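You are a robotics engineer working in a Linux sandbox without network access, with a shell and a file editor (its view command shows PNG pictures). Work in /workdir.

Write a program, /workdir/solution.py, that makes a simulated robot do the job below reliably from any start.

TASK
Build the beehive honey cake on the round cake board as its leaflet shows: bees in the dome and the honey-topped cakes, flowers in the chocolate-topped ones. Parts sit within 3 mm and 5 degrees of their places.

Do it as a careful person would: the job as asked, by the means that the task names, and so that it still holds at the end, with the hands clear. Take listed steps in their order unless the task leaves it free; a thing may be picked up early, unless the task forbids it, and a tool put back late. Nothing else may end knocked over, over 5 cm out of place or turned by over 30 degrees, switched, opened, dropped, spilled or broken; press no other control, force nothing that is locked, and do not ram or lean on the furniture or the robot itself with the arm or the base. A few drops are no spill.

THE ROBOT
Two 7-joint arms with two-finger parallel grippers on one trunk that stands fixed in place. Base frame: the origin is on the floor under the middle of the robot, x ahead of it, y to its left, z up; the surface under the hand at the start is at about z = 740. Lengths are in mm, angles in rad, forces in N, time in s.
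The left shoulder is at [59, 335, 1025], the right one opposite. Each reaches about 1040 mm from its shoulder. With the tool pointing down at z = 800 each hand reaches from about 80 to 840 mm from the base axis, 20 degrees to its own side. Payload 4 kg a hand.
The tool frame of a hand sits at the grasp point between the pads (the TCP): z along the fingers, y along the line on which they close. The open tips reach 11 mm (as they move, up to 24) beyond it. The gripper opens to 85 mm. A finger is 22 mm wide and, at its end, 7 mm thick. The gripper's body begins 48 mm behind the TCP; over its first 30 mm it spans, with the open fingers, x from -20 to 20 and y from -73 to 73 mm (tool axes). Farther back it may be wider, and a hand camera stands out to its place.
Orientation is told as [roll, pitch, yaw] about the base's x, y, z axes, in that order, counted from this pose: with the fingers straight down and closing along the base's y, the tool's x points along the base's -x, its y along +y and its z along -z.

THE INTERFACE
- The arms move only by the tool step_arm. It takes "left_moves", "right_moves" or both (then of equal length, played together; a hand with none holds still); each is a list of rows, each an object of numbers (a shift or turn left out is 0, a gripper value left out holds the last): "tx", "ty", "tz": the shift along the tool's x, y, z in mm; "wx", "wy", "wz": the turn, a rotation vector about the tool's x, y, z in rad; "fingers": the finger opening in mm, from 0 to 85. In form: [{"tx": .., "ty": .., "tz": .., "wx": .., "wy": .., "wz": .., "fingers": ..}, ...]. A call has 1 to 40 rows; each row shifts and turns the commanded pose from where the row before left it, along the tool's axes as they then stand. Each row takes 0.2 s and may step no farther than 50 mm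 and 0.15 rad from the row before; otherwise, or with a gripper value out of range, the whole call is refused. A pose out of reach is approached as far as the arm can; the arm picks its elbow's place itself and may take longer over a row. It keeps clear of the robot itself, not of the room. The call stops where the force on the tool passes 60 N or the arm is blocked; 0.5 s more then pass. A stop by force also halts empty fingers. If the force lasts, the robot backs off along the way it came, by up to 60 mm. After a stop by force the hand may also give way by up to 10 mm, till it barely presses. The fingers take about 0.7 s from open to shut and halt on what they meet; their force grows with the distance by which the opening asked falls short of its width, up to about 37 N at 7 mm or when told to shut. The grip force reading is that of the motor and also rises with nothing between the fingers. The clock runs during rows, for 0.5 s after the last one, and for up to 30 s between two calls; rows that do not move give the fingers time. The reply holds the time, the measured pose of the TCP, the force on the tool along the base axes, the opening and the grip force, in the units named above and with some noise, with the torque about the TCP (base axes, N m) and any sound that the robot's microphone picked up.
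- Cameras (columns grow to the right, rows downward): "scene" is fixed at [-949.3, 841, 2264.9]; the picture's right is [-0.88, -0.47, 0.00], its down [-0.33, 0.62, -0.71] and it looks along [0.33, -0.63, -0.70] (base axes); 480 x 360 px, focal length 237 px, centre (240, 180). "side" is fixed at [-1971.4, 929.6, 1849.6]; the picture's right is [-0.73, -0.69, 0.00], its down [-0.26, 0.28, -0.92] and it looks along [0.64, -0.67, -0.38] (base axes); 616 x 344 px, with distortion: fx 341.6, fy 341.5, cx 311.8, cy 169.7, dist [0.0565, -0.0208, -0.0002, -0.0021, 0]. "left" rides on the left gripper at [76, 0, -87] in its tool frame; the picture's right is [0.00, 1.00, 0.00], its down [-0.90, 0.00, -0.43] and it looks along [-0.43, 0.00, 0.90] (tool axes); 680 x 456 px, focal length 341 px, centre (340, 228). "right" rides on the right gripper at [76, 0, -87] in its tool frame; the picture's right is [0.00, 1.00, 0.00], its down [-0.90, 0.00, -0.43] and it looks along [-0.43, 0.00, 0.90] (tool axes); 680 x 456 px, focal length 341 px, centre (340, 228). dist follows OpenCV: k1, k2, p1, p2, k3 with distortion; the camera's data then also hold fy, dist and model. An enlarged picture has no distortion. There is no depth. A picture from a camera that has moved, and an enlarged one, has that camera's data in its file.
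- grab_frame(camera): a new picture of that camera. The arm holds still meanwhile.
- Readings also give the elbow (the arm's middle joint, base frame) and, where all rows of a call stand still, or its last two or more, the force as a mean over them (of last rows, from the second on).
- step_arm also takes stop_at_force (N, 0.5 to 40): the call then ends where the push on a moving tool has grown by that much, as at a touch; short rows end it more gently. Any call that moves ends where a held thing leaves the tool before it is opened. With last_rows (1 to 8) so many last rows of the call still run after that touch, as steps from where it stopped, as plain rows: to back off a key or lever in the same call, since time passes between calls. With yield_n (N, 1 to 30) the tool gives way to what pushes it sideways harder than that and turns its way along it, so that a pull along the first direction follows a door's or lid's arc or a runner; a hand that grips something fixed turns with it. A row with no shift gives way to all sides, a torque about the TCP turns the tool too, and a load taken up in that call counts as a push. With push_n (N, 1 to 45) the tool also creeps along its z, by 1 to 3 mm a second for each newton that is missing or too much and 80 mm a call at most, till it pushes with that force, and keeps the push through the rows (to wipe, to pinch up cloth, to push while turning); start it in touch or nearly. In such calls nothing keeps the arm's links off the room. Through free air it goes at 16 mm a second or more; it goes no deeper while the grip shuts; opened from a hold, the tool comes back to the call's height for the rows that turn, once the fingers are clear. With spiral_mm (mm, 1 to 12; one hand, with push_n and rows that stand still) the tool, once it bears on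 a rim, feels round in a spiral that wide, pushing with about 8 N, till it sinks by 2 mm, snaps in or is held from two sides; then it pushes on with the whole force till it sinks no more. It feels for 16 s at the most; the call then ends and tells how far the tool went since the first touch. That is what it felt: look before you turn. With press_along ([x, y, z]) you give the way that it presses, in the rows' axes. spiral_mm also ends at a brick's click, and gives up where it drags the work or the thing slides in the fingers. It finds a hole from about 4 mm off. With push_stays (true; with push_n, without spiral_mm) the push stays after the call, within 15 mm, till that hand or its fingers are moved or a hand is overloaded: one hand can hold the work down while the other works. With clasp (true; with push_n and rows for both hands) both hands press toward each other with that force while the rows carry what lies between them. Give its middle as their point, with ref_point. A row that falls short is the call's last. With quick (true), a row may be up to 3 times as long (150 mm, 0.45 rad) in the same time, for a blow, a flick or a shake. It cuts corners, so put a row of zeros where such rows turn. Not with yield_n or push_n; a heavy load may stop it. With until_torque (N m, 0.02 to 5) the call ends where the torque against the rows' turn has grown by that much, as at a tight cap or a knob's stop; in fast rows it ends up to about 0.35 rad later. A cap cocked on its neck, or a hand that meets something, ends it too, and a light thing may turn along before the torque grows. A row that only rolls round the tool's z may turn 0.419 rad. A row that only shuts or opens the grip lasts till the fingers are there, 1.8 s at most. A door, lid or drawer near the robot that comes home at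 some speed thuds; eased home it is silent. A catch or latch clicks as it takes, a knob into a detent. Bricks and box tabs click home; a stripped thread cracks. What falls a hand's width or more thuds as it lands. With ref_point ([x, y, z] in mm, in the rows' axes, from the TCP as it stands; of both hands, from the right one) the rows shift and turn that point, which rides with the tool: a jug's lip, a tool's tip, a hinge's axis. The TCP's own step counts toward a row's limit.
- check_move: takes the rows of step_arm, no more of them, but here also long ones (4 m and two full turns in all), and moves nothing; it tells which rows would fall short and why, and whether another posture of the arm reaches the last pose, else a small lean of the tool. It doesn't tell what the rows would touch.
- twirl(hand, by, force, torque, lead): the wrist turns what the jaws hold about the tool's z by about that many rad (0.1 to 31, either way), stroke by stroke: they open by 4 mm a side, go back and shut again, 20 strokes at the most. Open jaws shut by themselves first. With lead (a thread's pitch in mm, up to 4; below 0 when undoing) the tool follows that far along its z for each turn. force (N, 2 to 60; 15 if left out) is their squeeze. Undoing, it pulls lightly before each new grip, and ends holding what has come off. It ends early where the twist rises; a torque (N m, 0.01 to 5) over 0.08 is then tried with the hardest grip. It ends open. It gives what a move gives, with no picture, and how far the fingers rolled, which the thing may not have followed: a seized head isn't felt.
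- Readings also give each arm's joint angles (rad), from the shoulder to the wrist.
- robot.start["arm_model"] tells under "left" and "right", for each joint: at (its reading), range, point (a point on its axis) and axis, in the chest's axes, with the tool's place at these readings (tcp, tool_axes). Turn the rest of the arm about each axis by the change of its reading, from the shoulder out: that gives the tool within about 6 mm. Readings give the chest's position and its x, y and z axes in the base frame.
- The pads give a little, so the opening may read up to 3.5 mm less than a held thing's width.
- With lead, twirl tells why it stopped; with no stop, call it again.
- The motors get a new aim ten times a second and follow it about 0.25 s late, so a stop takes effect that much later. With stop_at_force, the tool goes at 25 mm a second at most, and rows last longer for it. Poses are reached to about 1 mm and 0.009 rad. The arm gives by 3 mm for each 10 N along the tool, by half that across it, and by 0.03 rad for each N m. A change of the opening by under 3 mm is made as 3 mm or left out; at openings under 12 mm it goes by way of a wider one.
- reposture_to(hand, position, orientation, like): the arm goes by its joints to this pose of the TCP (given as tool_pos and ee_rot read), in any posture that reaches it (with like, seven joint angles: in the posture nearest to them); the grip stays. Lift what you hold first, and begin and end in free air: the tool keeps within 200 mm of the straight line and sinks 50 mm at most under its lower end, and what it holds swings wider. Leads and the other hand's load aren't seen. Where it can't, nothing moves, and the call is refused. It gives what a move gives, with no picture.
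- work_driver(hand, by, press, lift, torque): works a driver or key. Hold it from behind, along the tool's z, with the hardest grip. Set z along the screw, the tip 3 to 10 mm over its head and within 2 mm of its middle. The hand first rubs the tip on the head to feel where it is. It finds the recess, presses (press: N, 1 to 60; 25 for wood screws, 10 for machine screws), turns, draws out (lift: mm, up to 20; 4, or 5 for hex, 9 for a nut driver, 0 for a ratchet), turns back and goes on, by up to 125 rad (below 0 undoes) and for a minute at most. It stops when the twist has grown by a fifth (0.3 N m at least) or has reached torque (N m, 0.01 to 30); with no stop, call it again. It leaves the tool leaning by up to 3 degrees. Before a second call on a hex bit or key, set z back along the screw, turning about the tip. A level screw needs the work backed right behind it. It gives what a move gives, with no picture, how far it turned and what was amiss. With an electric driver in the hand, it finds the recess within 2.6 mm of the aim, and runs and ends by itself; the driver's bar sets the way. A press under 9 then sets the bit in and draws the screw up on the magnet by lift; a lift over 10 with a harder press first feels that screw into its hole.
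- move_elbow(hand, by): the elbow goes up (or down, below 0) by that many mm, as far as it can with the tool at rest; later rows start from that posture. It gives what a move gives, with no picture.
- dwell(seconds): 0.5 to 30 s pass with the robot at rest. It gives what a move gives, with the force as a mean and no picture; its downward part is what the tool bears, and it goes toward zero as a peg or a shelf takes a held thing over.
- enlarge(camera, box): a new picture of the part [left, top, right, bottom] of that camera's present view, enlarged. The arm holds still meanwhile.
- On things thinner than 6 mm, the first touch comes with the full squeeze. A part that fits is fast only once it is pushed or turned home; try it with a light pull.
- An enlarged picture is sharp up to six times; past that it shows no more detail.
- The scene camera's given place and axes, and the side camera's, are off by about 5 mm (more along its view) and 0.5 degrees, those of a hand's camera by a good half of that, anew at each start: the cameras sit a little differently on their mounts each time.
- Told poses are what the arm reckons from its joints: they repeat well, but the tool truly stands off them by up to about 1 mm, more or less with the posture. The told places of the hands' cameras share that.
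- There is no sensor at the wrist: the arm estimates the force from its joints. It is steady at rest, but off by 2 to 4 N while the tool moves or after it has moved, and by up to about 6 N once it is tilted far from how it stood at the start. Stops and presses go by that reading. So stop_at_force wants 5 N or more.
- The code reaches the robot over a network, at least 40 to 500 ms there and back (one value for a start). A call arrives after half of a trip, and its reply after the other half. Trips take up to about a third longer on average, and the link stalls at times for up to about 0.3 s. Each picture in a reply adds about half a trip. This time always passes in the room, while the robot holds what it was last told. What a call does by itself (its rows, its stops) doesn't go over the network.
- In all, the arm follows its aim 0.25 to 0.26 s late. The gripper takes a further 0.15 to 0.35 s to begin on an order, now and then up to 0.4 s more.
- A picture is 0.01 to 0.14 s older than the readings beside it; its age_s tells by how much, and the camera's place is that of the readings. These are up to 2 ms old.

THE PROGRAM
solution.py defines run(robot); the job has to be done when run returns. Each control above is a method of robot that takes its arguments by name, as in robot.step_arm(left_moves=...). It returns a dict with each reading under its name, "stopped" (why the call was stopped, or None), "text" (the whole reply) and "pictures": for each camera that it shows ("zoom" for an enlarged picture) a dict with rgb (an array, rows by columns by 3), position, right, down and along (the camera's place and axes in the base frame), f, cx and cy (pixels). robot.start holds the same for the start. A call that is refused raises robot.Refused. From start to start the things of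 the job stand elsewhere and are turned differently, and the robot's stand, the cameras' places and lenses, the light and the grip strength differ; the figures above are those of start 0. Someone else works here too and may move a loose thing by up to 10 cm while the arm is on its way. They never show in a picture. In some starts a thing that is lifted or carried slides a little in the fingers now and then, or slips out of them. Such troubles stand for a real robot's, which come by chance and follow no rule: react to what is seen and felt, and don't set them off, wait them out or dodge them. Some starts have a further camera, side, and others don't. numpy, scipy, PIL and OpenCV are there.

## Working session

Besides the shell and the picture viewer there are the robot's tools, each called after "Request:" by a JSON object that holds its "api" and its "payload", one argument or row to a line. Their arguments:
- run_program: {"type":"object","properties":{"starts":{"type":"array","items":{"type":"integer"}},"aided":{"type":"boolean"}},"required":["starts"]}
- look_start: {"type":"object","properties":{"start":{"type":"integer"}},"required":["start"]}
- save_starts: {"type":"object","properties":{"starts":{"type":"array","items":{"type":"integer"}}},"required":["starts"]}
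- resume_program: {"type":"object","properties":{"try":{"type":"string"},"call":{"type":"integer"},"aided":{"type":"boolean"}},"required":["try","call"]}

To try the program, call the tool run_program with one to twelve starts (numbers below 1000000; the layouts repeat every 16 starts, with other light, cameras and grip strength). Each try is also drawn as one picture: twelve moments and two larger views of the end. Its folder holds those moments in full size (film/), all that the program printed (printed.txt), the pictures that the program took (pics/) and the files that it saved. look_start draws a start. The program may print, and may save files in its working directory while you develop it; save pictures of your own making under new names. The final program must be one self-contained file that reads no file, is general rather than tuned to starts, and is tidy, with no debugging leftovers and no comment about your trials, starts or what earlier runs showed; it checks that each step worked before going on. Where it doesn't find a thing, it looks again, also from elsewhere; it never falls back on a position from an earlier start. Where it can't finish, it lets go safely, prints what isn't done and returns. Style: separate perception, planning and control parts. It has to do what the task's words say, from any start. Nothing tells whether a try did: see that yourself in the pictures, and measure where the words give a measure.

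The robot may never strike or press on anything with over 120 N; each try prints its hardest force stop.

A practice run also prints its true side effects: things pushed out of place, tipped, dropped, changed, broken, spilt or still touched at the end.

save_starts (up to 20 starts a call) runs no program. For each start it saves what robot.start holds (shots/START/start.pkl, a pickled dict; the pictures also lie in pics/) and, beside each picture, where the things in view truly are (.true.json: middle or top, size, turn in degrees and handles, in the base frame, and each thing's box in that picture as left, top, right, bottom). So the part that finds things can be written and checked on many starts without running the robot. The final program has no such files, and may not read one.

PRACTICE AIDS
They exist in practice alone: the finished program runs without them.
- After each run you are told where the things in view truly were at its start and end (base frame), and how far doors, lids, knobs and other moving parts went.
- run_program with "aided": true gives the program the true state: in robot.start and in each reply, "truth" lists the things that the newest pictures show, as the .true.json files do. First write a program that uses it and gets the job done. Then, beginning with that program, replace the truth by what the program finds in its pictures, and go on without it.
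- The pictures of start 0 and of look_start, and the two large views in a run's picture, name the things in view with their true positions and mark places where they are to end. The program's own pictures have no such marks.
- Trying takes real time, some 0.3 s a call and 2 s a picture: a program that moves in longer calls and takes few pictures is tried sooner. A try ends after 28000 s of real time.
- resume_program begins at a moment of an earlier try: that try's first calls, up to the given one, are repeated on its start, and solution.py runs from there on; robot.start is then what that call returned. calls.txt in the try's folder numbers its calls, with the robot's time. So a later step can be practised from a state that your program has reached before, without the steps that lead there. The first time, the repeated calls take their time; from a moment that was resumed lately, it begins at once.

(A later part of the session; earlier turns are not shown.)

```bash
cd /workdir; mkdir -p view; cat > tools_overview.py <<'E'
import json,pickle,cv2,numpy as np
for s in range(16):
    d=pickle.load(open(f'shots/{s}/start.pkl','rb'))
    print('START',s,d['left_tool_pos'],d['right_tool_pos'],d['chest position'],list(d['pictures']), d['pictures']['left']['f'],d['pictures']['left']['rgb'].shape)
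    t=json.load(open(f'shots/{s}/pics/000_left.true.json'))
    for x in t['things']: print('   ',x['name'],x['centre'],x['size'],x['yaw'],x['tilt'],x['foot_top_z'],{k:v for k,v in x.items() if k not in('name','centre','size','yaw','tilt','foot_top_z','box')})
for g in range(4):
    rows=[]
    for s in range(g*4,g*4+4):
        d=pickle.load(open(f'shots/{s}/start.pkl','rb'))
        r=np.hstack([cv2.resize(d['pictures'][c]['rgb'],(680,456)) for c in('right','left')]).copy()
        cv2.putText(r,str(s),(10,30),0,1,(255,255,0),2)
        rows.append(r)
    cv2.imwrite(f'view/ov{g}.png',np.vstack(rows)[...,::-1])
E
python3 tools_overview.py
```

```text
START 0 [505.8, 199.6, 999.8] [507.0, -196.6, 989.0] [-0.0, -0.0, 1024.8] ['scene', 'right', 'left', 'side'] 341.3 (456, 680, 3)
    round cake board [653.0, 95.0, 753.0] [252.0, 252.0, 26.0] -89.0 0 [740.0, 766.0] {}
    doorway cake layer [458.0, 364.0, 748.0] [116.0, 116.0, 16.0] 85.0 0 [740.0, 756.0] {}
    widest plain cake layer [754.0, 300.0, 748.0] [110.0, 110.0, 16.0] -91.0 0 [740.0, 756.0] {}
    wide cake layer [845.0, 448.0, 748.0] [100.0, 100.0, 16.0] 9.0 0 [740.0, 756.0] {}
    medium cake layer [611.0, 476.0, 748.0] [88.0, 88.0, 16.0] 119.0 0 [740.0, 756.0] {}
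    solid cake layer [865.0, -184.0, 748.0] [58.0, 58.0, 16.0] -74.0 0 [740.0, 756.0] {}
    glazed cake dome [718.0, -277.0, 751.0] [40.0, 40.0, 22.0] -153.0 0 [740.0, 762.0] {}
    honey-topped comb cake [614.0, -96.0, 756.0] [44.0, 51.0, 32.0] 132.0 0 [740.0, 772.0] {}
    chocolate-topped comb cake [762.0, -102.0, 756.0] [44.0, 51.0, 32.0] 165.0 0 [740.0, 772.0] {}
    honey-topped comb cake [949.0, -159.0, 756.0] [44.0, 51.0, 32.0] 13.0 0 [740.0, 772.0] {}
    chocolate-topped comb cake [405.0, -113.0, 756.0] [44.0, 51.0, 32.0] 88.0 0 [740.0, 772.0] {}
    honey-topped comb cake [335.0, -245.0, 756.0] [44.0, 51.0, 32.0] -17.0 0 [740.0, 772.0] {}
    chocolate-topped comb cake [623.0, -249.0, 756.0] [44.0, 51.0, 32.0] -124.0 0 [740.0, 772.0] {}
    sugar bee [682.0, -129.0, 747.0] [23.0, 14.0, 34.0] -154.0 90 [738.0, 756.0] {}
    sugar flower [617.0, -425.0, 756.0] [23.0, 22.0, 31.0] -166.0 1 [740.0, 771.0] {}
    sugar bee [632.0, -383.0, 747.0] [23.0, 14.0, 34.0] -91.0 90 [738.0, 756.0] {}
START 1 [402.2, 222.6, 1088.8] [527.7, -129.4, 988.4] [0.1, -0.1, 1025.0] ['scene', 'right', 'left', 'side'] 341.3 (456, 680, 3)
    round cake board [653.0, 196.0, 753.0] [252.0, 252.0, 26.0] -88.0 0 [740.0, 766.0] {}
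    doorway cake layer [541.0, 573.0, 748.0] [116.0, 116.0, 16.0] -178.0 0 [740.0, 756.0] {}
    widest plain cake layer [745.0, 405.0, 748.0] [110.0, 110.0, 16.0] -90.0 0 [740.0, 756.0] {}
    wide cake layer [731.0, 535.0, 748.0] [100.0, 100.0, 16.0] 97.0 0 [740.0, 756.0] {}
    medium cake layer [502.0, 415.0, 748.0] [88.0, 88.0, 16.0] -90.0 0 [740.0, 756.0] {}
    narrow cake layer [779.0, 12.0, 748.0] [74.0, 74.0, 16.0] -88.0 0 [740.0, 756.0] {}
    solid cake layer [819.0, -272.0, 748.0] [58.0, 58.0, 16.0] 65.0 0 [740.0, 756.0] {}
    glazed cake dome [715.0, -114.0, 751.0] [40.0, 40.0, 22.0] 64.0 0 [740.0, 762.0] {}
    honey-topped comb cake [378.0, -80.0, 756.0] [44.0, 51.0, 32.0] -115.0 0 [740.0, 772.0] {}
    chocolate-topped comb cake [672.0, 4.0, 756.0] [44.0, 51.0, 32.0] 50.0 0 [740.0, 772.0] {}
    honey-topped comb cake [794.0, -85.0, 756.0] [44.0, 51.0, 32.0] 40.0 0 [740.0, 772.0] {}
    chocolate-topped comb cake [923.0, -107.0, 756.0] [44.0, 51.0, 32.0] -43.0 0 [740.0, 772.0] {}
    honey-topped comb cake [590.0, -329.0, 756.0] [44.0, 51.0, 32.0] 101.0 0 [740.0, 772.0] {}
    chocolate-topped comb cake [799.0, -173.0, 756.0] [44.0, 51.0, 32.0] 119.0 0 [740.0, 772.0] {}
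    sugar bee [444.0, 216.0, 747.0] [23.0, 14.0, 34.0] 105.0 90 [738.0, 756.0] {}
    sugar flower [636.0, -139.0, 756.0] [23.0, 22.0, 31.0] 156.0 1 [740.0, 771.0] {}
START 2 [435.1, 148.0, 1085.9] [485.6, -244.0, 1003.1] [0.0, -0.1, 1024.7] ['scene', 'right', 'left', 'side'] 341.3 (456, 680, 3)
    round cake board [619.0, 47.0, 753.0] [252.0, 252.0, 26.0] -89.0 0 [740.0, 766.0] {}
    doorway cake layer [463.0, 438.0, 748.0] [116.0, 116.0, 16.0] -132.0 0 [740.0, 756.0] {}
    widest plain cake layer [640.0, 268.0, 748.0] [110.0, 110.0, 16.0] -177.0 0 [740.0, 756.0] {}
    wide cake layer [804.0, 395.0, 748.0] [100.0, 100.0, 16.0] 60.0 0 [740.0, 756.0] {}
    medium cake layer [507.0, 274.0, 748.0] [88.0, 88.0, 16.0] -174.0 0 [740.0, 756.0] {}
    narrow cake layer [743.0, -218.0, 748.0] [74.0, 74.0, 16.0] 2.0 0 [740.0, 756.0] {}
    solid cake layer [663.0, -350.0, 748.0] [58.0, 58.0, 16.0] -6.0 0 [740.0, 756.0] {}
    glazed cake dome [575.0, -467.0, 751.0] [40.0, 40.0, 22.0] -152.0 0 [740.0, 762.0] {}
    honey-topped comb cake [796.0, -318.0, 756.0] [44.0, 51.0, 32.0] 45.0 0 [740.0, 772.0] {}
    chocolate-topped comb cake [398.0, 44.0, 756.0] [44.0, 51.0, 32.0] 35.0 0 [740.0, 772.0] {}
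    honey-topped comb cake [655.0, -220.0, 756.0] [44.0, 51.0, 32.0] -63.0 0 [740.0, 772.0] {}
    chocolate-topped comb cake [402.0, -414.0, 756.0] [44.0, 51.0, 32.0] 67.0 0 [740.0, 772.0] {}
    honey-topped comb cake [704.0, -123.0, 756.0] [44.0, 51.0, 32.0] -88.0 0 [740.0, 772.0] {}
    chocolate-topped comb cake [594.0, -139.0, 756.0] [44.0, 51.0, 32.0] -170.0 0 [740.0, 772.0] {}
    sugar bee [430.0, -254.0, 747.0] [23.0, 14.0, 34.0] 63.0 90 [738.0, 756.0] {}
    sugar flower [384.0, -177.0, 756.0] [23.0, 22.0, 31.0] 16.0 2 [740.0, 771.0] {}
START 3 [528.1, 127.6, 1005.5] [477.6, -406.2, 1066.0] [-0.2, -0.1, 1024.9] ['scene', 'right', 'left', 'side'] 341.3 (456, 680, 3)
    round cake board [655.0, 0.0, 753.0] [252.0, 252.0, 26.0] -90.0 0 [740.0, 766.0] {}
    doorway cake layer [427.0, 326.0, 748.0] [116.0, 116.0, 16.0] -157.0 0 [740.0, 756.0] {}
    widest plain cake layer [740.0, 211.0, 748.0] [110.0, 110.0, 16.0] -88.0 0 [740.0, 756.0] {}
    wide cake layer [621.0, 393.0, 748.0] [100.0, 100.0, 16.0] -91.0 0 [740.0, 756.0] {}
    medium cake layer [593.0, 249.0, 748.0] [88.0, 88.0, 16.0] -103.0 0 [740.0, 756.0] {}
    narrow cake layer [770.0, -184.0, 748.0] [74.0, 74.0, 16.0] -84.0 0 [740.0, 756.0] {}
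    solid cake layer [724.0, -401.0, 748.0] [58.0, 58.0, 16.0] 123.0 0 [740.0, 756.0] {}
    glazed cake dome [782.0, -301.0, 751.0] [40.0, 40.0, 22.0] -10.0 0 [740.0, 762.0] {}
    honey-topped comb cake [362.0, -307.0, 756.0] [44.0, 51.0, 32.0] 141.0 0 [740.0, 772.0] {}
    chocolate-topped comb cake [680.0, -176.0, 756.0] [44.0, 51.0, 32.0] -63.0 0 [740.0, 772.0] {}
    honey-topped comb cake [885.0, -325.0, 756.0] [44.0, 51.0, 32.0] 142.0 0 [740.0, 772.0] {}
    chocolate-topped comb cake [372.0, -412.0, 756.0] [44.0, 51.0, 32.0] -9.0 0 [740.0, 772.0] {}
    honey-topped comb cake [714.0, -311.0, 756.0] [44.0, 51.0, 32.0] -94.0 0 [740.0, 772.0] {}
    chocolate-topped comb cake [398.0, -219.0, 756.0] [44.0, 51.0, 32.0] -30.0 0 [740.0, 772.0] {}
    sugar bee [479.0, 46.0, 747.0] [23.0, 14.0, 34.0] -78.0 90 [738.0, 756.0] {}
    sugar flower [465.0, -16.0, 756.0] [23.0, 22.0, 31.0] -18.0 1 [740.0, 771.0] {}
START 4 [445.7, 114.1, 1075.4] [479.5, -256.4, 1067.1] [-0.1, 0.3, 1024.7] ['scene', 'right', 'left', 'side'] 341.3 (456, 680, 3)
    round cake board [605.0, 100.0, 753.0] [252.0, 252.0, 26.0] -90.0 0 [740.0, 766.0] {}
    doorway cake layer [532.0, 479.0, 748.0] [116.0, 116.0, 16.0] 60.0 0 [740.0, 756.0] {}
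    widest plain cake layer [688.0, 300.0, 748.0] [110.0, 110.0, 16.0] -93.0 0 [740.0, 756.0] {}
    wide cake layer [711.0, 455.0, 748.0] [100.0, 100.0, 16.0] -84.0 0 [740.0, 756.0] {}
    medium cake layer [549.0, 309.0, 748.0] [88.0, 88.0, 16.0] -109.0 0 [740.0, 756.0] {}
    narrow cake layer [768.0, -155.0, 748.0] [74.0, 74.0, 16.0] -90.0 0 [740.0, 756.0] {}
    solid cake layer [871.0, -233.0, 748.0] [58.0, 58.0, 16.0] -63.0 0 [740.0, 756.0] {}
    glazed cake dome [597.0, -383.0, 751.0] [40.0, 40.0, 22.0] 80.0 0 [740.0, 762.0] {}
    honey-topped comb cake [663.0, -231.0, 756.0] [44.0, 51.0, 32.0] -170.0 0 [740.0, 772.0] {}
    chocolate-topped comb cake [584.0, -88.0, 756.0] [44.0, 51.0, 32.0] 159.0 0 [740.0, 772.0] {}
    honey-topped comb cake [758.0, -387.0, 756.0] [44.0, 51.0, 32.0] -54.0 0 [740.0, 772.0] {}
    chocolate-topped comb cake [555.0, -202.0, 756.0] [44.0, 51.0, 32.0] 112.0 0 [740.0, 772.0] {}
    honey-topped comb cake [671.0, -344.0, 756.0] [44.0, 51.0, 32.0] -140.0 0 [740.0, 772.0] {}
    chocolate-topped comb cake [577.0, -278.0, 756.0] [44.0, 51.0, 32.0] -178.0 0 [740.0, 772.0] {}
    sugar bee [384.0, -216.0, 747.0] [23.0, 14.0, 34.0] 81.0 90 [738.0, 756.0] {}
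    sugar flower [386.0, 8.0, 756.0] [23.0, 22.0, 31.0] -102.0 1 [740.0, 771.0] {}
START 5 [483.4, 248.4, 1021.1] [516.1, -169.5, 1024.4] [-0.1, -0.1, 1024.8] ['scene', 'right', 'left', 'side'] 341.3 (456, 680, 3)
    round cake board [641.0, 156.0, 753.0] [252.0, 252.0, 26.0] -89.0 0 [740.0, 766.0] {}
    doorway cake layer [590.0, 532.0, 748.0] [116.0, 116.0, 16.0] 87.0 0 [740.0, 756.0] {}
    widest plain cake layer [716.0, 365.0, 748.0] [110.0, 110.0, 16.0] -78.0 0 [740.0, 756.0] {}
    wide cake layer [754.0, 507.0, 748.0] [100.0, 100.0, 16.0] -93.0 0 [740.0, 756.0] {}
    medium cake layer [559.0, 382.0, 748.0] [88.0, 88.0, 16.0] -66.0 0 [740.0, 756.0] {}
    narrow cake layer [964.0, -122.0, 748.0] [74.0, 74.0, 16.0] -156.0 0 [740.0, 756.0] {}
    solid cake layer [847.0, -294.0, 748.0] [58.0, 58.0, 16.0] 8.0 0 [740.0, 756.0] {}
    glazed cake dome [684.0, -202.0, 751.0] [40.0, 40.0, 22.0] -120.0 0 [740.0, 762.0] {}
    honey-topped comb cake [464.0, 118.0, 756.0] [44.0, 51.0, 32.0] 98.0 0 [740.0, 772.0] {}
    chocolate-topped comb cake [678.0, -60.0, 756.0] [44.0, 51.0, 32.0] 140.0 0 [740.0, 772.0] {}
    honey-topped comb cake [767.0, -69.0, 756.0] [44.0, 51.0, 32.0] 166.0 0 [740.0, 772.0] {}
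    chocolate-topped comb cake [611.0, -177.0, 756.0] [44.0, 51.0, 32.0] -84.0 0 [740.0, 772.0] {}
    honey-topped comb cake [437.0, -145.0, 756.0] [44.0, 51.0, 32.0] -145.0 0 [740.0, 772.0] {}
    chocolate-topped comb cake [429.0, -348.0, 756.0] [44.0, 51.0, 32.0] 43.0 0 [740.0, 772.0] {}
    sugar bee [681.0, -266.0, 747.0] [23.0, 14.0, 34.0] -53.0 90 [738.0, 756.0] {}
    sugar flower [598.0, -260.0, 756.0] [23.0, 22.0, 31.0] -4.0 1 [740.0, 771.0] {}
START 6 [441.6, 127.9, 1068.1] [500.1, -295.8, 984.0] [0.0, 0.1, 1025.0] ['scene', 'right', 'left', 'side'] 341.3 (456, 680, 3)
    round cake board [637.0, 147.0, 753.0] [252.0, 252.0, 26.0] -89.0 0 [740.0, 766.0] {}
    doorway cake layer [586.0, 485.0, 748.0] [116.0, 116.0, 16.0] -102.0 0 [740.0, 756.0] {}
    widest plain cake layer [748.0, 353.0, 748.0] [110.0, 110.0, 16.0] -91.0 0 [740.0, 756.0] {}
    wide cake layer [768.0, 511.0, 748.0] [100.0, 100.0, 16.0] -1.0 0 [740.0, 756.0] {}
    medium cake layer [563.0, 338.0, 748.0] [88.0, 88.0, 16.0] -86.0 0 [740.0, 756.0] {}
    narrow cake layer [790.0, -55.0, 748.0] [74.0, 74.0, 16.0] -90.0 0 [740.0, 756.0] {}
    solid cake layer [800.0, -324.0, 748.0] [58.0, 58.0, 16.0] -145.0 0 [740.0, 756.0] {}
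    glazed cake dome [787.0, -216.0, 751.0] [40.0, 40.0, 22.0] -141.0 0 [740.0, 762.0] {}
    honey-topped comb cake [690.0, -247.0, 756.0] [44.0, 51.0, 32.0] -99.0 0 [740.0, 772.0] {}
    chocolate-topped comb cake [648.0, -55.0, 756.0] [44.0, 51.0, 32.0] -97.0 0 [740.0, 772.0] {}
    honey-topped comb cake [712.0, -167.0, 756.0] [44.0, 51.0, 32.0] -109.0 0 [740.0, 772.0] {}
    chocolate-topped comb cake [628.0, -166.0, 756.0] [44.0, 51.0, 32.0] -64.0 0 [740.0, 772.0] {}
    honey-topped comb cake [510.0, -363.0, 756.0] [44.0, 51.0, 32.0] 153.0 0 [740.0, 772.0] {}
    chocolate-topped comb cake [369.0, -96.0, 756.0] [44.0, 51.0, 32.0] -76.0 0 [740.0, 772.0] {}
    sugar bee [488.0, -215.0, 747.0] [23.0, 14.0, 34.0] 152.0 90 [738.0, 756.0] {}
    sugar flower [457.0, 50.0, 756.0] [23.0, 22.0, 31.0] 126.0 1 [740.0, 771.0] {}
START 7 [511.0, 184.7, 1017.1] [482.9, -250.1, 1029.3] [-0.2, -0.1, 1025.0] ['scene', 'right', 'left', 'side'] 341.3 (456, 680, 3)
    round cake board [610.0, 100.0, 753.0] [252.0, 252.0, 26.0] -89.0 0 [740.0, 766.0] {}
    doorway cake layer [546.0, 452.0, 748.0] [116.0, 116.0, 16.0] -171.0 0 [740.0, 756.0] {}
    widest plain cake layer [683.0, 302.0, 748.0] [110.0, 110.0, 16.0] -85.0 0 [740.0, 756.0] {}
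    wide cake layer [829.0, 453.0, 748.0] [100.0, 100.0, 16.0] 111.0 0 [740.0, 756.0] {}
    medium cake layer [401.0, 355.0, 748.0] [88.0, 88.0, 16.0] -82.0 0 [740.0, 756.0] {}
    narrow cake layer [693.0, -130.0, 748.0] [74.0, 74.0, 16.0] -143.0 0 [740.0, 756.0] {}
    solid cake layer [678.0, -309.0, 748.0] [58.0, 58.0, 16.0] -170.0 0 [740.0, 756.0] {}
    glazed cake dome [602.0, -371.0, 751.0] [40.0, 40.0, 22.0] 20.0 0 [740.0, 762.0] {}
    honey-topped comb cake [605.0, -454.0, 756.0] [44.0, 51.0, 32.0] 84.0 0 [740.0, 772.0] {}
    chocolate-topped comb cake [387.0, -253.0, 756.0] [44.0, 51.0, 32.0] -87.0 0 [740.0, 772.0] {}
    honey-topped comb cake [369.0, -331.0, 756.0] [44.0, 51.0, 32.0] -104.0 0 [740.0, 772.0] {}
    chocolate-topped comb cake [385.0, 104.0, 756.0] [44.0, 51.0, 32.0] -115.0 0 [740.0, 772.0] {}
    honey-topped comb cake [877.0, -181.0, 756.0] [44.0, 51.0, 32.0] 132.0 0 [740.0, 772.0] {}
    chocolate-topped comb cake [736.0, -232.0, 756.0] [44.0, 51.0, 32.0] -72.0 0 [740.0, 772.0] {}
    sugar bee [440.0, 261.0, 747.0] [23.0, 14.0, 34.0] 133.0 90 [738.0, 756.0] {}
    sugar flower [373.0, -32.0, 756.0] [23.0, 22.0, 31.0] -137.0 1 [740.0, 771.0] {}
START 8 [472.3, 268.3, 1069.5] [532.4, -108.3, 983.7] [0.0, -0.1, 1024.6] ['scene', 'right', 'left', 'side'] 341.3 (456, 680, 3)
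    round cake board [676.0, 217.0, 753.0] [252.0, 252.0, 26.0] -91.0 0 [740.0, 766.0] {}
    doorway cake layer [487.0, 579.0, 748.0] [116.0, 116.0, 16.0] -73.0 0 [740.0, 756.0] {}
    widest plain cake layer [746.0, 424.0, 748.0] [110.0, 110.0, 16.0] 3.0 0 [740.0, 756.0] {}
    wide cake layer [718.0, 560.0, 748.0] [100.0, 100.0, 16.0] -87.0 0 [740.0, 756.0] {}
    medium cake layer [447.0, 359.0, 748.0] [88.0, 88.0, 16.0] -141.0 0 [740.0, 756.0] {}
    narrow cake layer [789.0, 8.0, 748.0] [74.0, 74.0, 16.0] -90.0 0 [740.0, 756.0] {}
    solid cake layer [734.0, -102.0, 748.0] [58.0, 58.0, 16.0] 98.0 0 [740.0, 756.0] {}
    glazed cake dome [871.0, -191.0, 751.0] [40.0, 40.0, 22.0] 53.0 0 [740.0, 762.0] {}
    honey-topped comb cake [694.0, 23.0, 756.0] [44.0, 51.0, 32.0] 106.0 0 [740.0, 772.0] {}
    chocolate-topped comb cake [365.0, -153.0, 756.0] [44.0, 51.0, 32.0] 31.0 0 [740.0, 772.0] {}
    honey-topped comb cake [614.0, -261.0, 756.0] [44.0, 51.0, 32.0] -169.0 0 [740.0, 772.0] {}
    chocolate-topped comb cake [619.0, -151.0, 756.0] [44.0, 51.0, 32.0] -138.0 0 [740.0, 772.0] {}
    honey-topped comb cake [920.0, -94.0, 756.0] [44.0, 51.0, 32.0] -124.0 0 [740.0, 772.0] {}
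    chocolate-topped comb cake [760.0, -183.0, 756.0] [44.0, 51.0, 32.0] 57.0 0 [740.0, 772.0] {}
    sugar bee [369.0, 72.0, 747.0] [23.0, 14.0, 34.0] -29.0 90 [738.0, 756.0] {}
    sugar flower [433.0, 261.0, 756.0] [23.0, 22.0, 31.0] -4.0 1 [740.0, 771.0] {}
START 9 [515.7, 171.0, 1022.0] [505.6, -198.6, 1047.4] [0.1, 0.1, 1024.9] ['scene', 'right', 'left', 'side'] 341.3 (456, 680, 3)
    round cake board [655.0, 150.0, 753.0] [252.0, 252.0, 26.0] -90.0 0 [740.0, 766.0] {}
    doorway cake layer [404.0, 486.0, 748.0] [116.0, 116.0, 16.0] -83.0 0 [740.0, 756.0] {}
    widest plain cake layer [613.0, 392.0, 748.0] [110.0, 110.0, 16.0] -89.0 0 [740.0, 756.0] {}
    wide cake layer [854.0, 494.0, 748.0] [100.0, 100.0, 16.0] -77.0 0 [740.0, 756.0] {}
    medium cake layer [430.0, 342.0, 748.0] [88.0, 88.0, 16.0] -113.0 0 [740.0, 756.0] {}
    narrow cake layer [792.0, -358.0, 748.0] [74.0, 74.0, 16.0] 23.0 0 [740.0, 756.0] {}
    solid cake layer [806.0, -147.0, 748.0] [58.0, 58.0, 16.0] -69.0 0 [740.0, 756.0] {}
    glazed cake dome [777.0, -241.0, 751.0] [40.0, 40.0, 22.0] -171.0 0 [740.0, 762.0] {}
    honey-topped comb cake [621.0, -50.0, 756.0] [44.0, 51.0, 32.0] -114.0 0 [740.0, 772.0] {}
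    chocolate-topped comb cake [700.0, -88.0, 756.0] [44.0, 51.0, 32.0] -103.0 0 [740.0, 772.0] {}
    honey-topped comb cake [696.0, -169.0, 756.0] [44.0, 51.0, 32.0] 10.0 0 [740.0, 772.0] {}
    chocolate-topped comb cake [466.0, 31.0, 756.0] [44.0, 51.0, 32.0] 29.0 0 [740.0, 772.0] {}
    honey-topped comb cake [463.0, -120.0, 756.0] [44.0, 51.0, 32.0] -153.0 0 [740.0, 772.0] {}
    chocolate-topped comb cake [918.0, -141.0, 756.0] [44.0, 51.0, 32.0] 12.0 0 [740.0, 772.0] {}
    sugar bee [638.0, -238.0, 747.0] [23.0, 14.0, 34.0] -119.0 90 [738.0, 756.0] {}
    sugar flower [780.0, -22.0, 756.0] [23.0, 22.0, 31.0] -20.0 1 [740.0, 771.0] {}
START 10 [516.3, 171.1, 1030.2] [467.6, -277.0, 1085.4] [0.0, -0.1, 1024.7] ['scene', 'right', 'left', 'side'] 341.3 (456, 680, 3)
    round cake board [588.0, 104.0, 753.0] [252.0, 252.0, 26.0] -90.0 0 [740.0, 766.0] {}
    doorway cake layer [426.0, 375.0, 748.0] [116.0, 116.0, 16.0] -119.0 0 [740.0, 756.0] {}
    widest plain cake layer [695.0, 305.0, 748.0] [110.0, 110.0, 16.0] -90.0 0 [740.0, 756.0] {}
    wide cake layer [828.0, 437.0, 748.0] [100.0, 100.0, 16.0] -73.0 0 [740.0, 756.0] {}
    medium cake layer [566.0, 349.0, 748.0] [88.0, 88.0, 16.0] 1.0 0 [740.0, 756.0] {}
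    narrow cake layer [698.0, -207.0, 748.0] [74.0, 74.0, 16.0] -157.0 0 [740.0, 756.0] {}
    solid cake layer [792.0, -373.0, 748.0] [58.0, 58.0, 16.0] -177.0 0 [740.0, 756.0] {}
    glazed cake dome [590.0, -202.0, 751.0] [40.0, 40.0, 22.0] 125.0 0 [740.0, 762.0] {}
    honey-topped comb cake [642.0, -416.0, 756.0] [44.0, 51.0, 32.0] 20.0 0 [740.0, 772.0] {}
    chocolate-topped comb cake [321.0, -124.0, 756.0] [44.0, 51.0, 32.0] 71.0 0 [740.0, 772.0] {}
    honey-topped comb cake [409.0, -287.0, 756.0] [44.0, 51.0, 32.0] 114.0 0 [740.0, 772.0] {}
    chocolate-topped comb cake [536.0, -441.0, 756.0] [44.0, 51.0, 32.0] -154.0 0 [740.0, 772.0] {}
    honey-topped comb cake [393.0, 4.0, 756.0] [44.0, 51.0, 32.0] -84.0 0 [740.0, 772.0] {}
    chocolate-topped comb cake [810.0, -232.0, 756.0] [44.0, 51.0, 32.0] 66.0 0 [740.0, 772.0] {}
    sugar bee [690.0, -114.0, 747.0] [23.0, 14.0, 34.0] -116.0 90 [738.0, 756.0] {}
    sugar flower [541.0, -129.0, 756.0] [23.0, 22.0, 31.0] 93.0 1 [740.0, 771.0] {}
START 11 [532.8, 105.6, 1009.8] [535.5, -470.2, 1003.4] [-0.1, 0.0, 1024.8] ['scene', 'right', 'left', 'side'] 341.3 (456, 680, 3)
    round cake board [663.0, 98.0, 753.0] [252.0, 252.0, 26.0] -89.0 0 [740.0, 766.0] {}
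    doorway cake layer [580.0, 522.0, 748.0] [116.0, 116.0, 16.0] -27.0 0 [740.0, 756.0] {}
    widest plain cake layer [711.0, 315.0, 748.0] [110.0, 110.0, 16.0] 72.0 0 [740.0, 756.0] {}
    wide cake layer [735.0, 450.0, 748.0] [100.0, 100.0, 16.0] -90.0 0 [740.0, 756.0] {}
    medium cake layer [372.0, 260.0, 748.0] [88.0, 88.0, 16.0] -7.0 0 [740.0, 756.0] {}
    narrow cake layer [790.0, -105.0, 748.0] [74.0, 74.0, 16.0] -90.0 0 [740.0, 756.0] {}
    solid cake layer [774.0, -214.0, 748.0] [58.0, 58.0, 16.0] -173.0 0 [740.0, 756.0] {}
    glazed cake dome [810.0, -338.0, 751.0] [40.0, 40.0, 22.0] 141.0 0 [740.0, 762.0] {}
    honey-topped comb cake [355.0, -172.0, 756.0] [44.0, 51.0, 32.0] -97.0 0 [740.0, 772.0] {}
    chocolate-topped comb cake [709.0, -108.0, 756.0] [44.0, 51.0, 32.0] -84.0 0 [740.0, 772.0] {}
    honey-topped comb cake [339.0, 4.0, 756.0] [44.0, 51.0, 32.0] 166.0 0 [740.0, 772.0] {}
    chocolate-topped comb cake [456.0, -71.0, 756.0] [44.0, 51.0, 32.0] 47.0 0 [740.0, 772.0] {}
    honey-topped comb cake [600.0, -424.0, 756.0] [44.0, 51.0, 32.0] 177.0 0 [740.0, 772.0] {}
    chocolate-topped comb cake [673.0, -270.0, 756.0] [44.0, 51.0, 32.0] -158.0 0 [740.0, 772.0] {}
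    sugar bee [474.0, 53.0, 747.0] [23.0, 14.0, 34.0] 144.0 90 [738.0, 756.0] {}
    sugar flower [604.0, -210.0, 756.0] [23.0, 22.0, 31.0] -159.0 1 [740.0, 771.0] {}
START 12 [449.7, 94.6, 1087.2] [451.6, -302.4, 1069.3] [-0.0, 0.1, 1024.8] ['scene', 'right', 'left', 'side'] 341.3 (456, 680, 3)
    round cake board [605.0, 100.0, 753.0] [252.0, 252.0, 26.0] -90.0 0 [740.0, 766.0] {}
    doorway cake layer [456.0, 509.0, 748.0] [116.0, 116.0, 16.0] -91.0 0 [740.0, 756.0] {}
    widest plain cake layer [695.0, 302.0, 748.0] [110.0, 110.0, 16.0] -90.0 0 [740.0, 756.0] {}
    wide cake layer [861.0, 430.0, 748.0] [100.0, 100.0, 16.0] -70.0 0 [740.0, 756.0] {}
    medium cake layer [440.0, 294.0, 748.0] [88.0, 88.0, 16.0] -1.0 0 [740.0, 756.0] {}
    narrow cake layer [712.0, -94.0, 748.0] [74.0, 74.0, 16.0] -53.0 0 [740.0, 756.0] {}
    solid cake layer [753.0, -219.0, 748.0] [58.0, 58.0, 16.0] -75.0 0 [740.0, 756.0] {}
    glazed cake dome [735.0, -388.0, 751.0] [40.0, 40.0, 22.0] 96.0 0 [740.0, 762.0] {}
    honey-topped comb cake [564.0, -123.0, 756.0] [44.0, 51.0, 32.0] -78.0 0 [740.0, 772.0] {}
    chocolate-topped comb cake [625.0, -210.0, 756.0] [44.0, 51.0, 32.0] 27.0 0 [740.0, 772.0] {}
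    honey-topped comb cake [637.0, -411.0, 756.0] [44.0, 51.0, 32.0] -121.0 0 [740.0, 772.0] {}
    chocolate-topped comb cake [856.0, -207.0, 756.0] [44.0, 51.0, 32.0] 148.0 0 [740.0, 772.0] {}
    honey-topped comb cake [553.0, -416.0, 756.0] [44.0, 51.0, 32.0] -128.0 0 [740.0, 772.0] {}
    chocolate-topped comb cake [418.0, 10.0, 756.0] [44.0, 51.0, 32.0] 150.0 0 [740.0, 772.0] {}
    sugar bee [556.0, -248.0, 747.0] [23.0, 14.0, 34.0] 74.0 90 [738.0, 756.0] {}
    sugar flower [370.0, -202.0, 756.0] [23.0, 22.0, 31.0] -6.0 1 [740.0, 771.0] {}
START 13 [500.6, 211.6, 1006.1] [430.0, -163.0, 1085.0] [0.0, 0.1, 1024.6] ['scene', 'right', 'left', 'side'] 341.3 (456, 680, 3)
    round cake board [567.0, 104.0, 753.0] [252.0, 252.0, 26.0] -90.0 0 [740.0, 766.0] {}
    doorway cake layer [453.0, 444.0, 748.0] [116.0, 116.0, 16.0] -12.0 0 [740.0, 756.0] {}
    widest plain cake layer [698.0, 321.0, 748.0] [110.0, 110.0, 16.0] -91.0 0 [740.0, 756.0] {}
    wide cake layer [667.0, 451.0, 748.0] [100.0, 100.0, 16.0] -88.0 0 [740.0, 756.0] {}
    medium cake layer [473.0, 303.0, 748.0] [88.0, 88.0, 16.0] -76.0 0 [740.0, 756.0] {}
    narrow cake layer [834.0, -192.0, 748.0] [74.0, 74.0, 16.0] 82.0 0 [740.0, 756.0] {}
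    solid cake layer [766.0, -359.0, 748.0] [58.0, 58.0, 16.0] -153.0 0 [740.0, 756.0] {}
    glazed cake dome [692.0, -224.0, 751.0] [40.0, 40.0, 22.0] 13.0 0 [740.0, 762.0] {}
    honey-topped comb cake [627.0, -82.0, 756.0] [44.0, 51.0, 32.0] 11.0 0 [740.0, 772.0] {}
    chocolate-topped comb cake [718.0, -96.0, 756.0] [44.0, 51.0, 32.0] -178.0 0 [740.0, 772.0] {}
    honey-topped comb cake [617.0, -250.0, 756.0] [44.0, 51.0, 32.0] -42.0 0 [740.0, 772.0] {}
    chocolate-topped comb cake [885.0, -371.0, 756.0] [44.0, 51.0, 32.0] -111.0 0 [740.0, 772.0] {}
    honey-topped comb cake [396.0, -31.0, 756.0] [44.0, 51.0, 32.0] -99.0 0 [740.0, 772.0] {}
    chocolate-topped comb cake [857.0, -279.0, 756.0] [44.0, 51.0, 32.0] 90.0 0 [740.0, 772.0] {}
    sugar bee [422.0, -299.0, 747.0] [23.0, 14.0, 34.0] 84.0 90 [738.0, 756.0] {}
    sugar flower [614.0, -411.0, 756.0] [23.0, 22.0, 31.0] -47.0 2 [740.0, 771.0] {}
START 14 [537.5, 322.7, 990.6] [528.7, -125.8, 996.2] [-0.1, -0.1, 1024.9] ['scene', 'right', 'left', 'side'] 341.3 (456, 680, 3)
    round cake board [655.0, 150.0, 753.0] [252.0, 252.0, 26.0] -90.0 0 [740.0, 766.0] {}
    doorway cake layer [561.0, 496.0, 748.0] [116.0, 116.0, 16.0] 81.0 0 [740.0, 756.0] {}
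    widest plain cake layer [722.0, 362.0, 748.0] [110.0, 110.0, 16.0] 114.0 0 [740.0, 756.0] {}
    wide cake layer [735.0, 500.0, 748.0] [100.0, 100.0, 16.0] -90.0 0 [740.0, 756.0] {}
    medium cake layer [409.0, 310.0, 748.0] [88.0, 88.0, 16.0] -100.0 0 [740.0, 756.0] {}
    narrow cake layer [753.0, -52.0, 748.0] [74.0, 74.0, 16.0] -103.0 0 [740.0, 756.0] {}
    solid cake layer [911.0, -197.0, 748.0] [58.0, 58.0, 16.0] -149.0 0 [740.0, 756.0] {}
    glazed cake dome [425.0, -258.0, 751.0] [40.0, 40.0, 22.0] -63.0 0 [740.0, 762.0] {}
    honey-topped comb cake [873.0, -104.0, 756.0] [44.0, 51.0, 32.0] 175.0 0 [740.0, 772.0] {}
    chocolate-topped comb cake [409.0, 115.0, 756.0] [44.0, 51.0, 32.0] -121.0 0 [740.0, 772.0] {}
    honey-topped comb cake [637.0, -136.0, 756.0] [44.0, 51.0, 32.0] 83.0 0 [740.0, 772.0] {}
    chocolate-topped comb cake [785.0, -217.0, 756.0] [44.0, 51.0, 32.0] -36.0 0 [740.0, 772.0] {}
    honey-topped comb cake [378.0, -143.0, 756.0] [44.0, 51.0, 32.0] -35.0 0 [740.0, 772.0] {}
    chocolate-topped comb cake [683.0, -271.0, 756.0] [44.0, 51.0, 32.0] 102.0 0 [740.0, 772.0] {}
    sugar bee [616.0, -279.0, 747.0] [23.0, 14.0, 34.0] 112.0 90 [738.0, 756.0] {}
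    sugar bee [479.0, 220.0, 747.0] [23.0, 14.0, 34.0] -58.0 90 [738.0, 756.0] {}
START 15 [426.4, 172.6, 1086.2] [485.8, -243.9, 995.3] [-0.1, -0.1, 1024.7] ['scene', 'right', 'left', 'side'] 341.3 (456, 680, 3)
    round cake board [655.0, 150.0, 753.0] [252.0, 252.0, 26.0] -90.0 0 [740.0, 766.0] {}
    doorway cake layer [485.0, 551.0, 748.0] [116.0, 116.0, 16.0] 71.0 0 [740.0, 756.0] {}
    widest plain cake layer [745.0, 355.0, 748.0] [110.0, 110.0, 16.0] -90.0 0 [740.0, 756.0] {}
    wide cake layer [662.0, 480.0, 748.0] [100.0, 100.0, 16.0] 6.0 0 [740.0, 756.0] {}
    medium cake layer [436.0, 315.0, 748.0] [88.0, 88.0, 16.0] -114.0 0 [740.0, 756.0] {}
    narrow cake layer [930.0, -137.0, 748.0] [74.0, 74.0, 16.0] -90.0 0 [740.0, 756.0] {}
    solid cake layer [789.0, -224.0, 748.0] [58.0, 58.0, 16.0] -179.0 0 [740.0, 756.0] {}
    glazed cake dome [690.0, -39.0, 751.0] [40.0, 40.0, 22.0] 80.0 0 [740.0, 762.0] {}
    honey-topped comb cake [434.0, 84.0, 756.0] [44.0, 51.0, 32.0] 108.0 0 [740.0, 772.0] {}
    chocolate-topped comb cake [693.0, -318.0, 756.0] [44.0, 51.0, 32.0] 105.0 0 [740.0, 772.0] {}
    honey-topped comb cake [656.0, -150.0, 756.0] [44.0, 51.0, 32.0] 92.0 0 [740.0, 772.0] {}
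    chocolate-topped comb cake [459.0, 6.0, 756.0] [44.0, 51.0, 32.0] 47.0 0 [740.0, 772.0] {}
    honey-topped comb cake [830.0, -129.0, 756.0] [44.0, 51.0, 32.0] -102.0 0 [740.0, 772.0] {}
    chocolate-topped comb cake [363.0, -163.0, 756.0] [44.0, 51.0, 32.0] -11.0 0 [740.0, 772.0] {}
    sugar bee [631.0, -31.0, 747.0] [23.0, 14.0, 34.0] -168.0 90 [738.0, 756.0] {}
    sugar flower [440.0, 197.0, 756.0] [23.0, 22.0, 31.0] 67.0 1 [740.0, 771.0] {}
```

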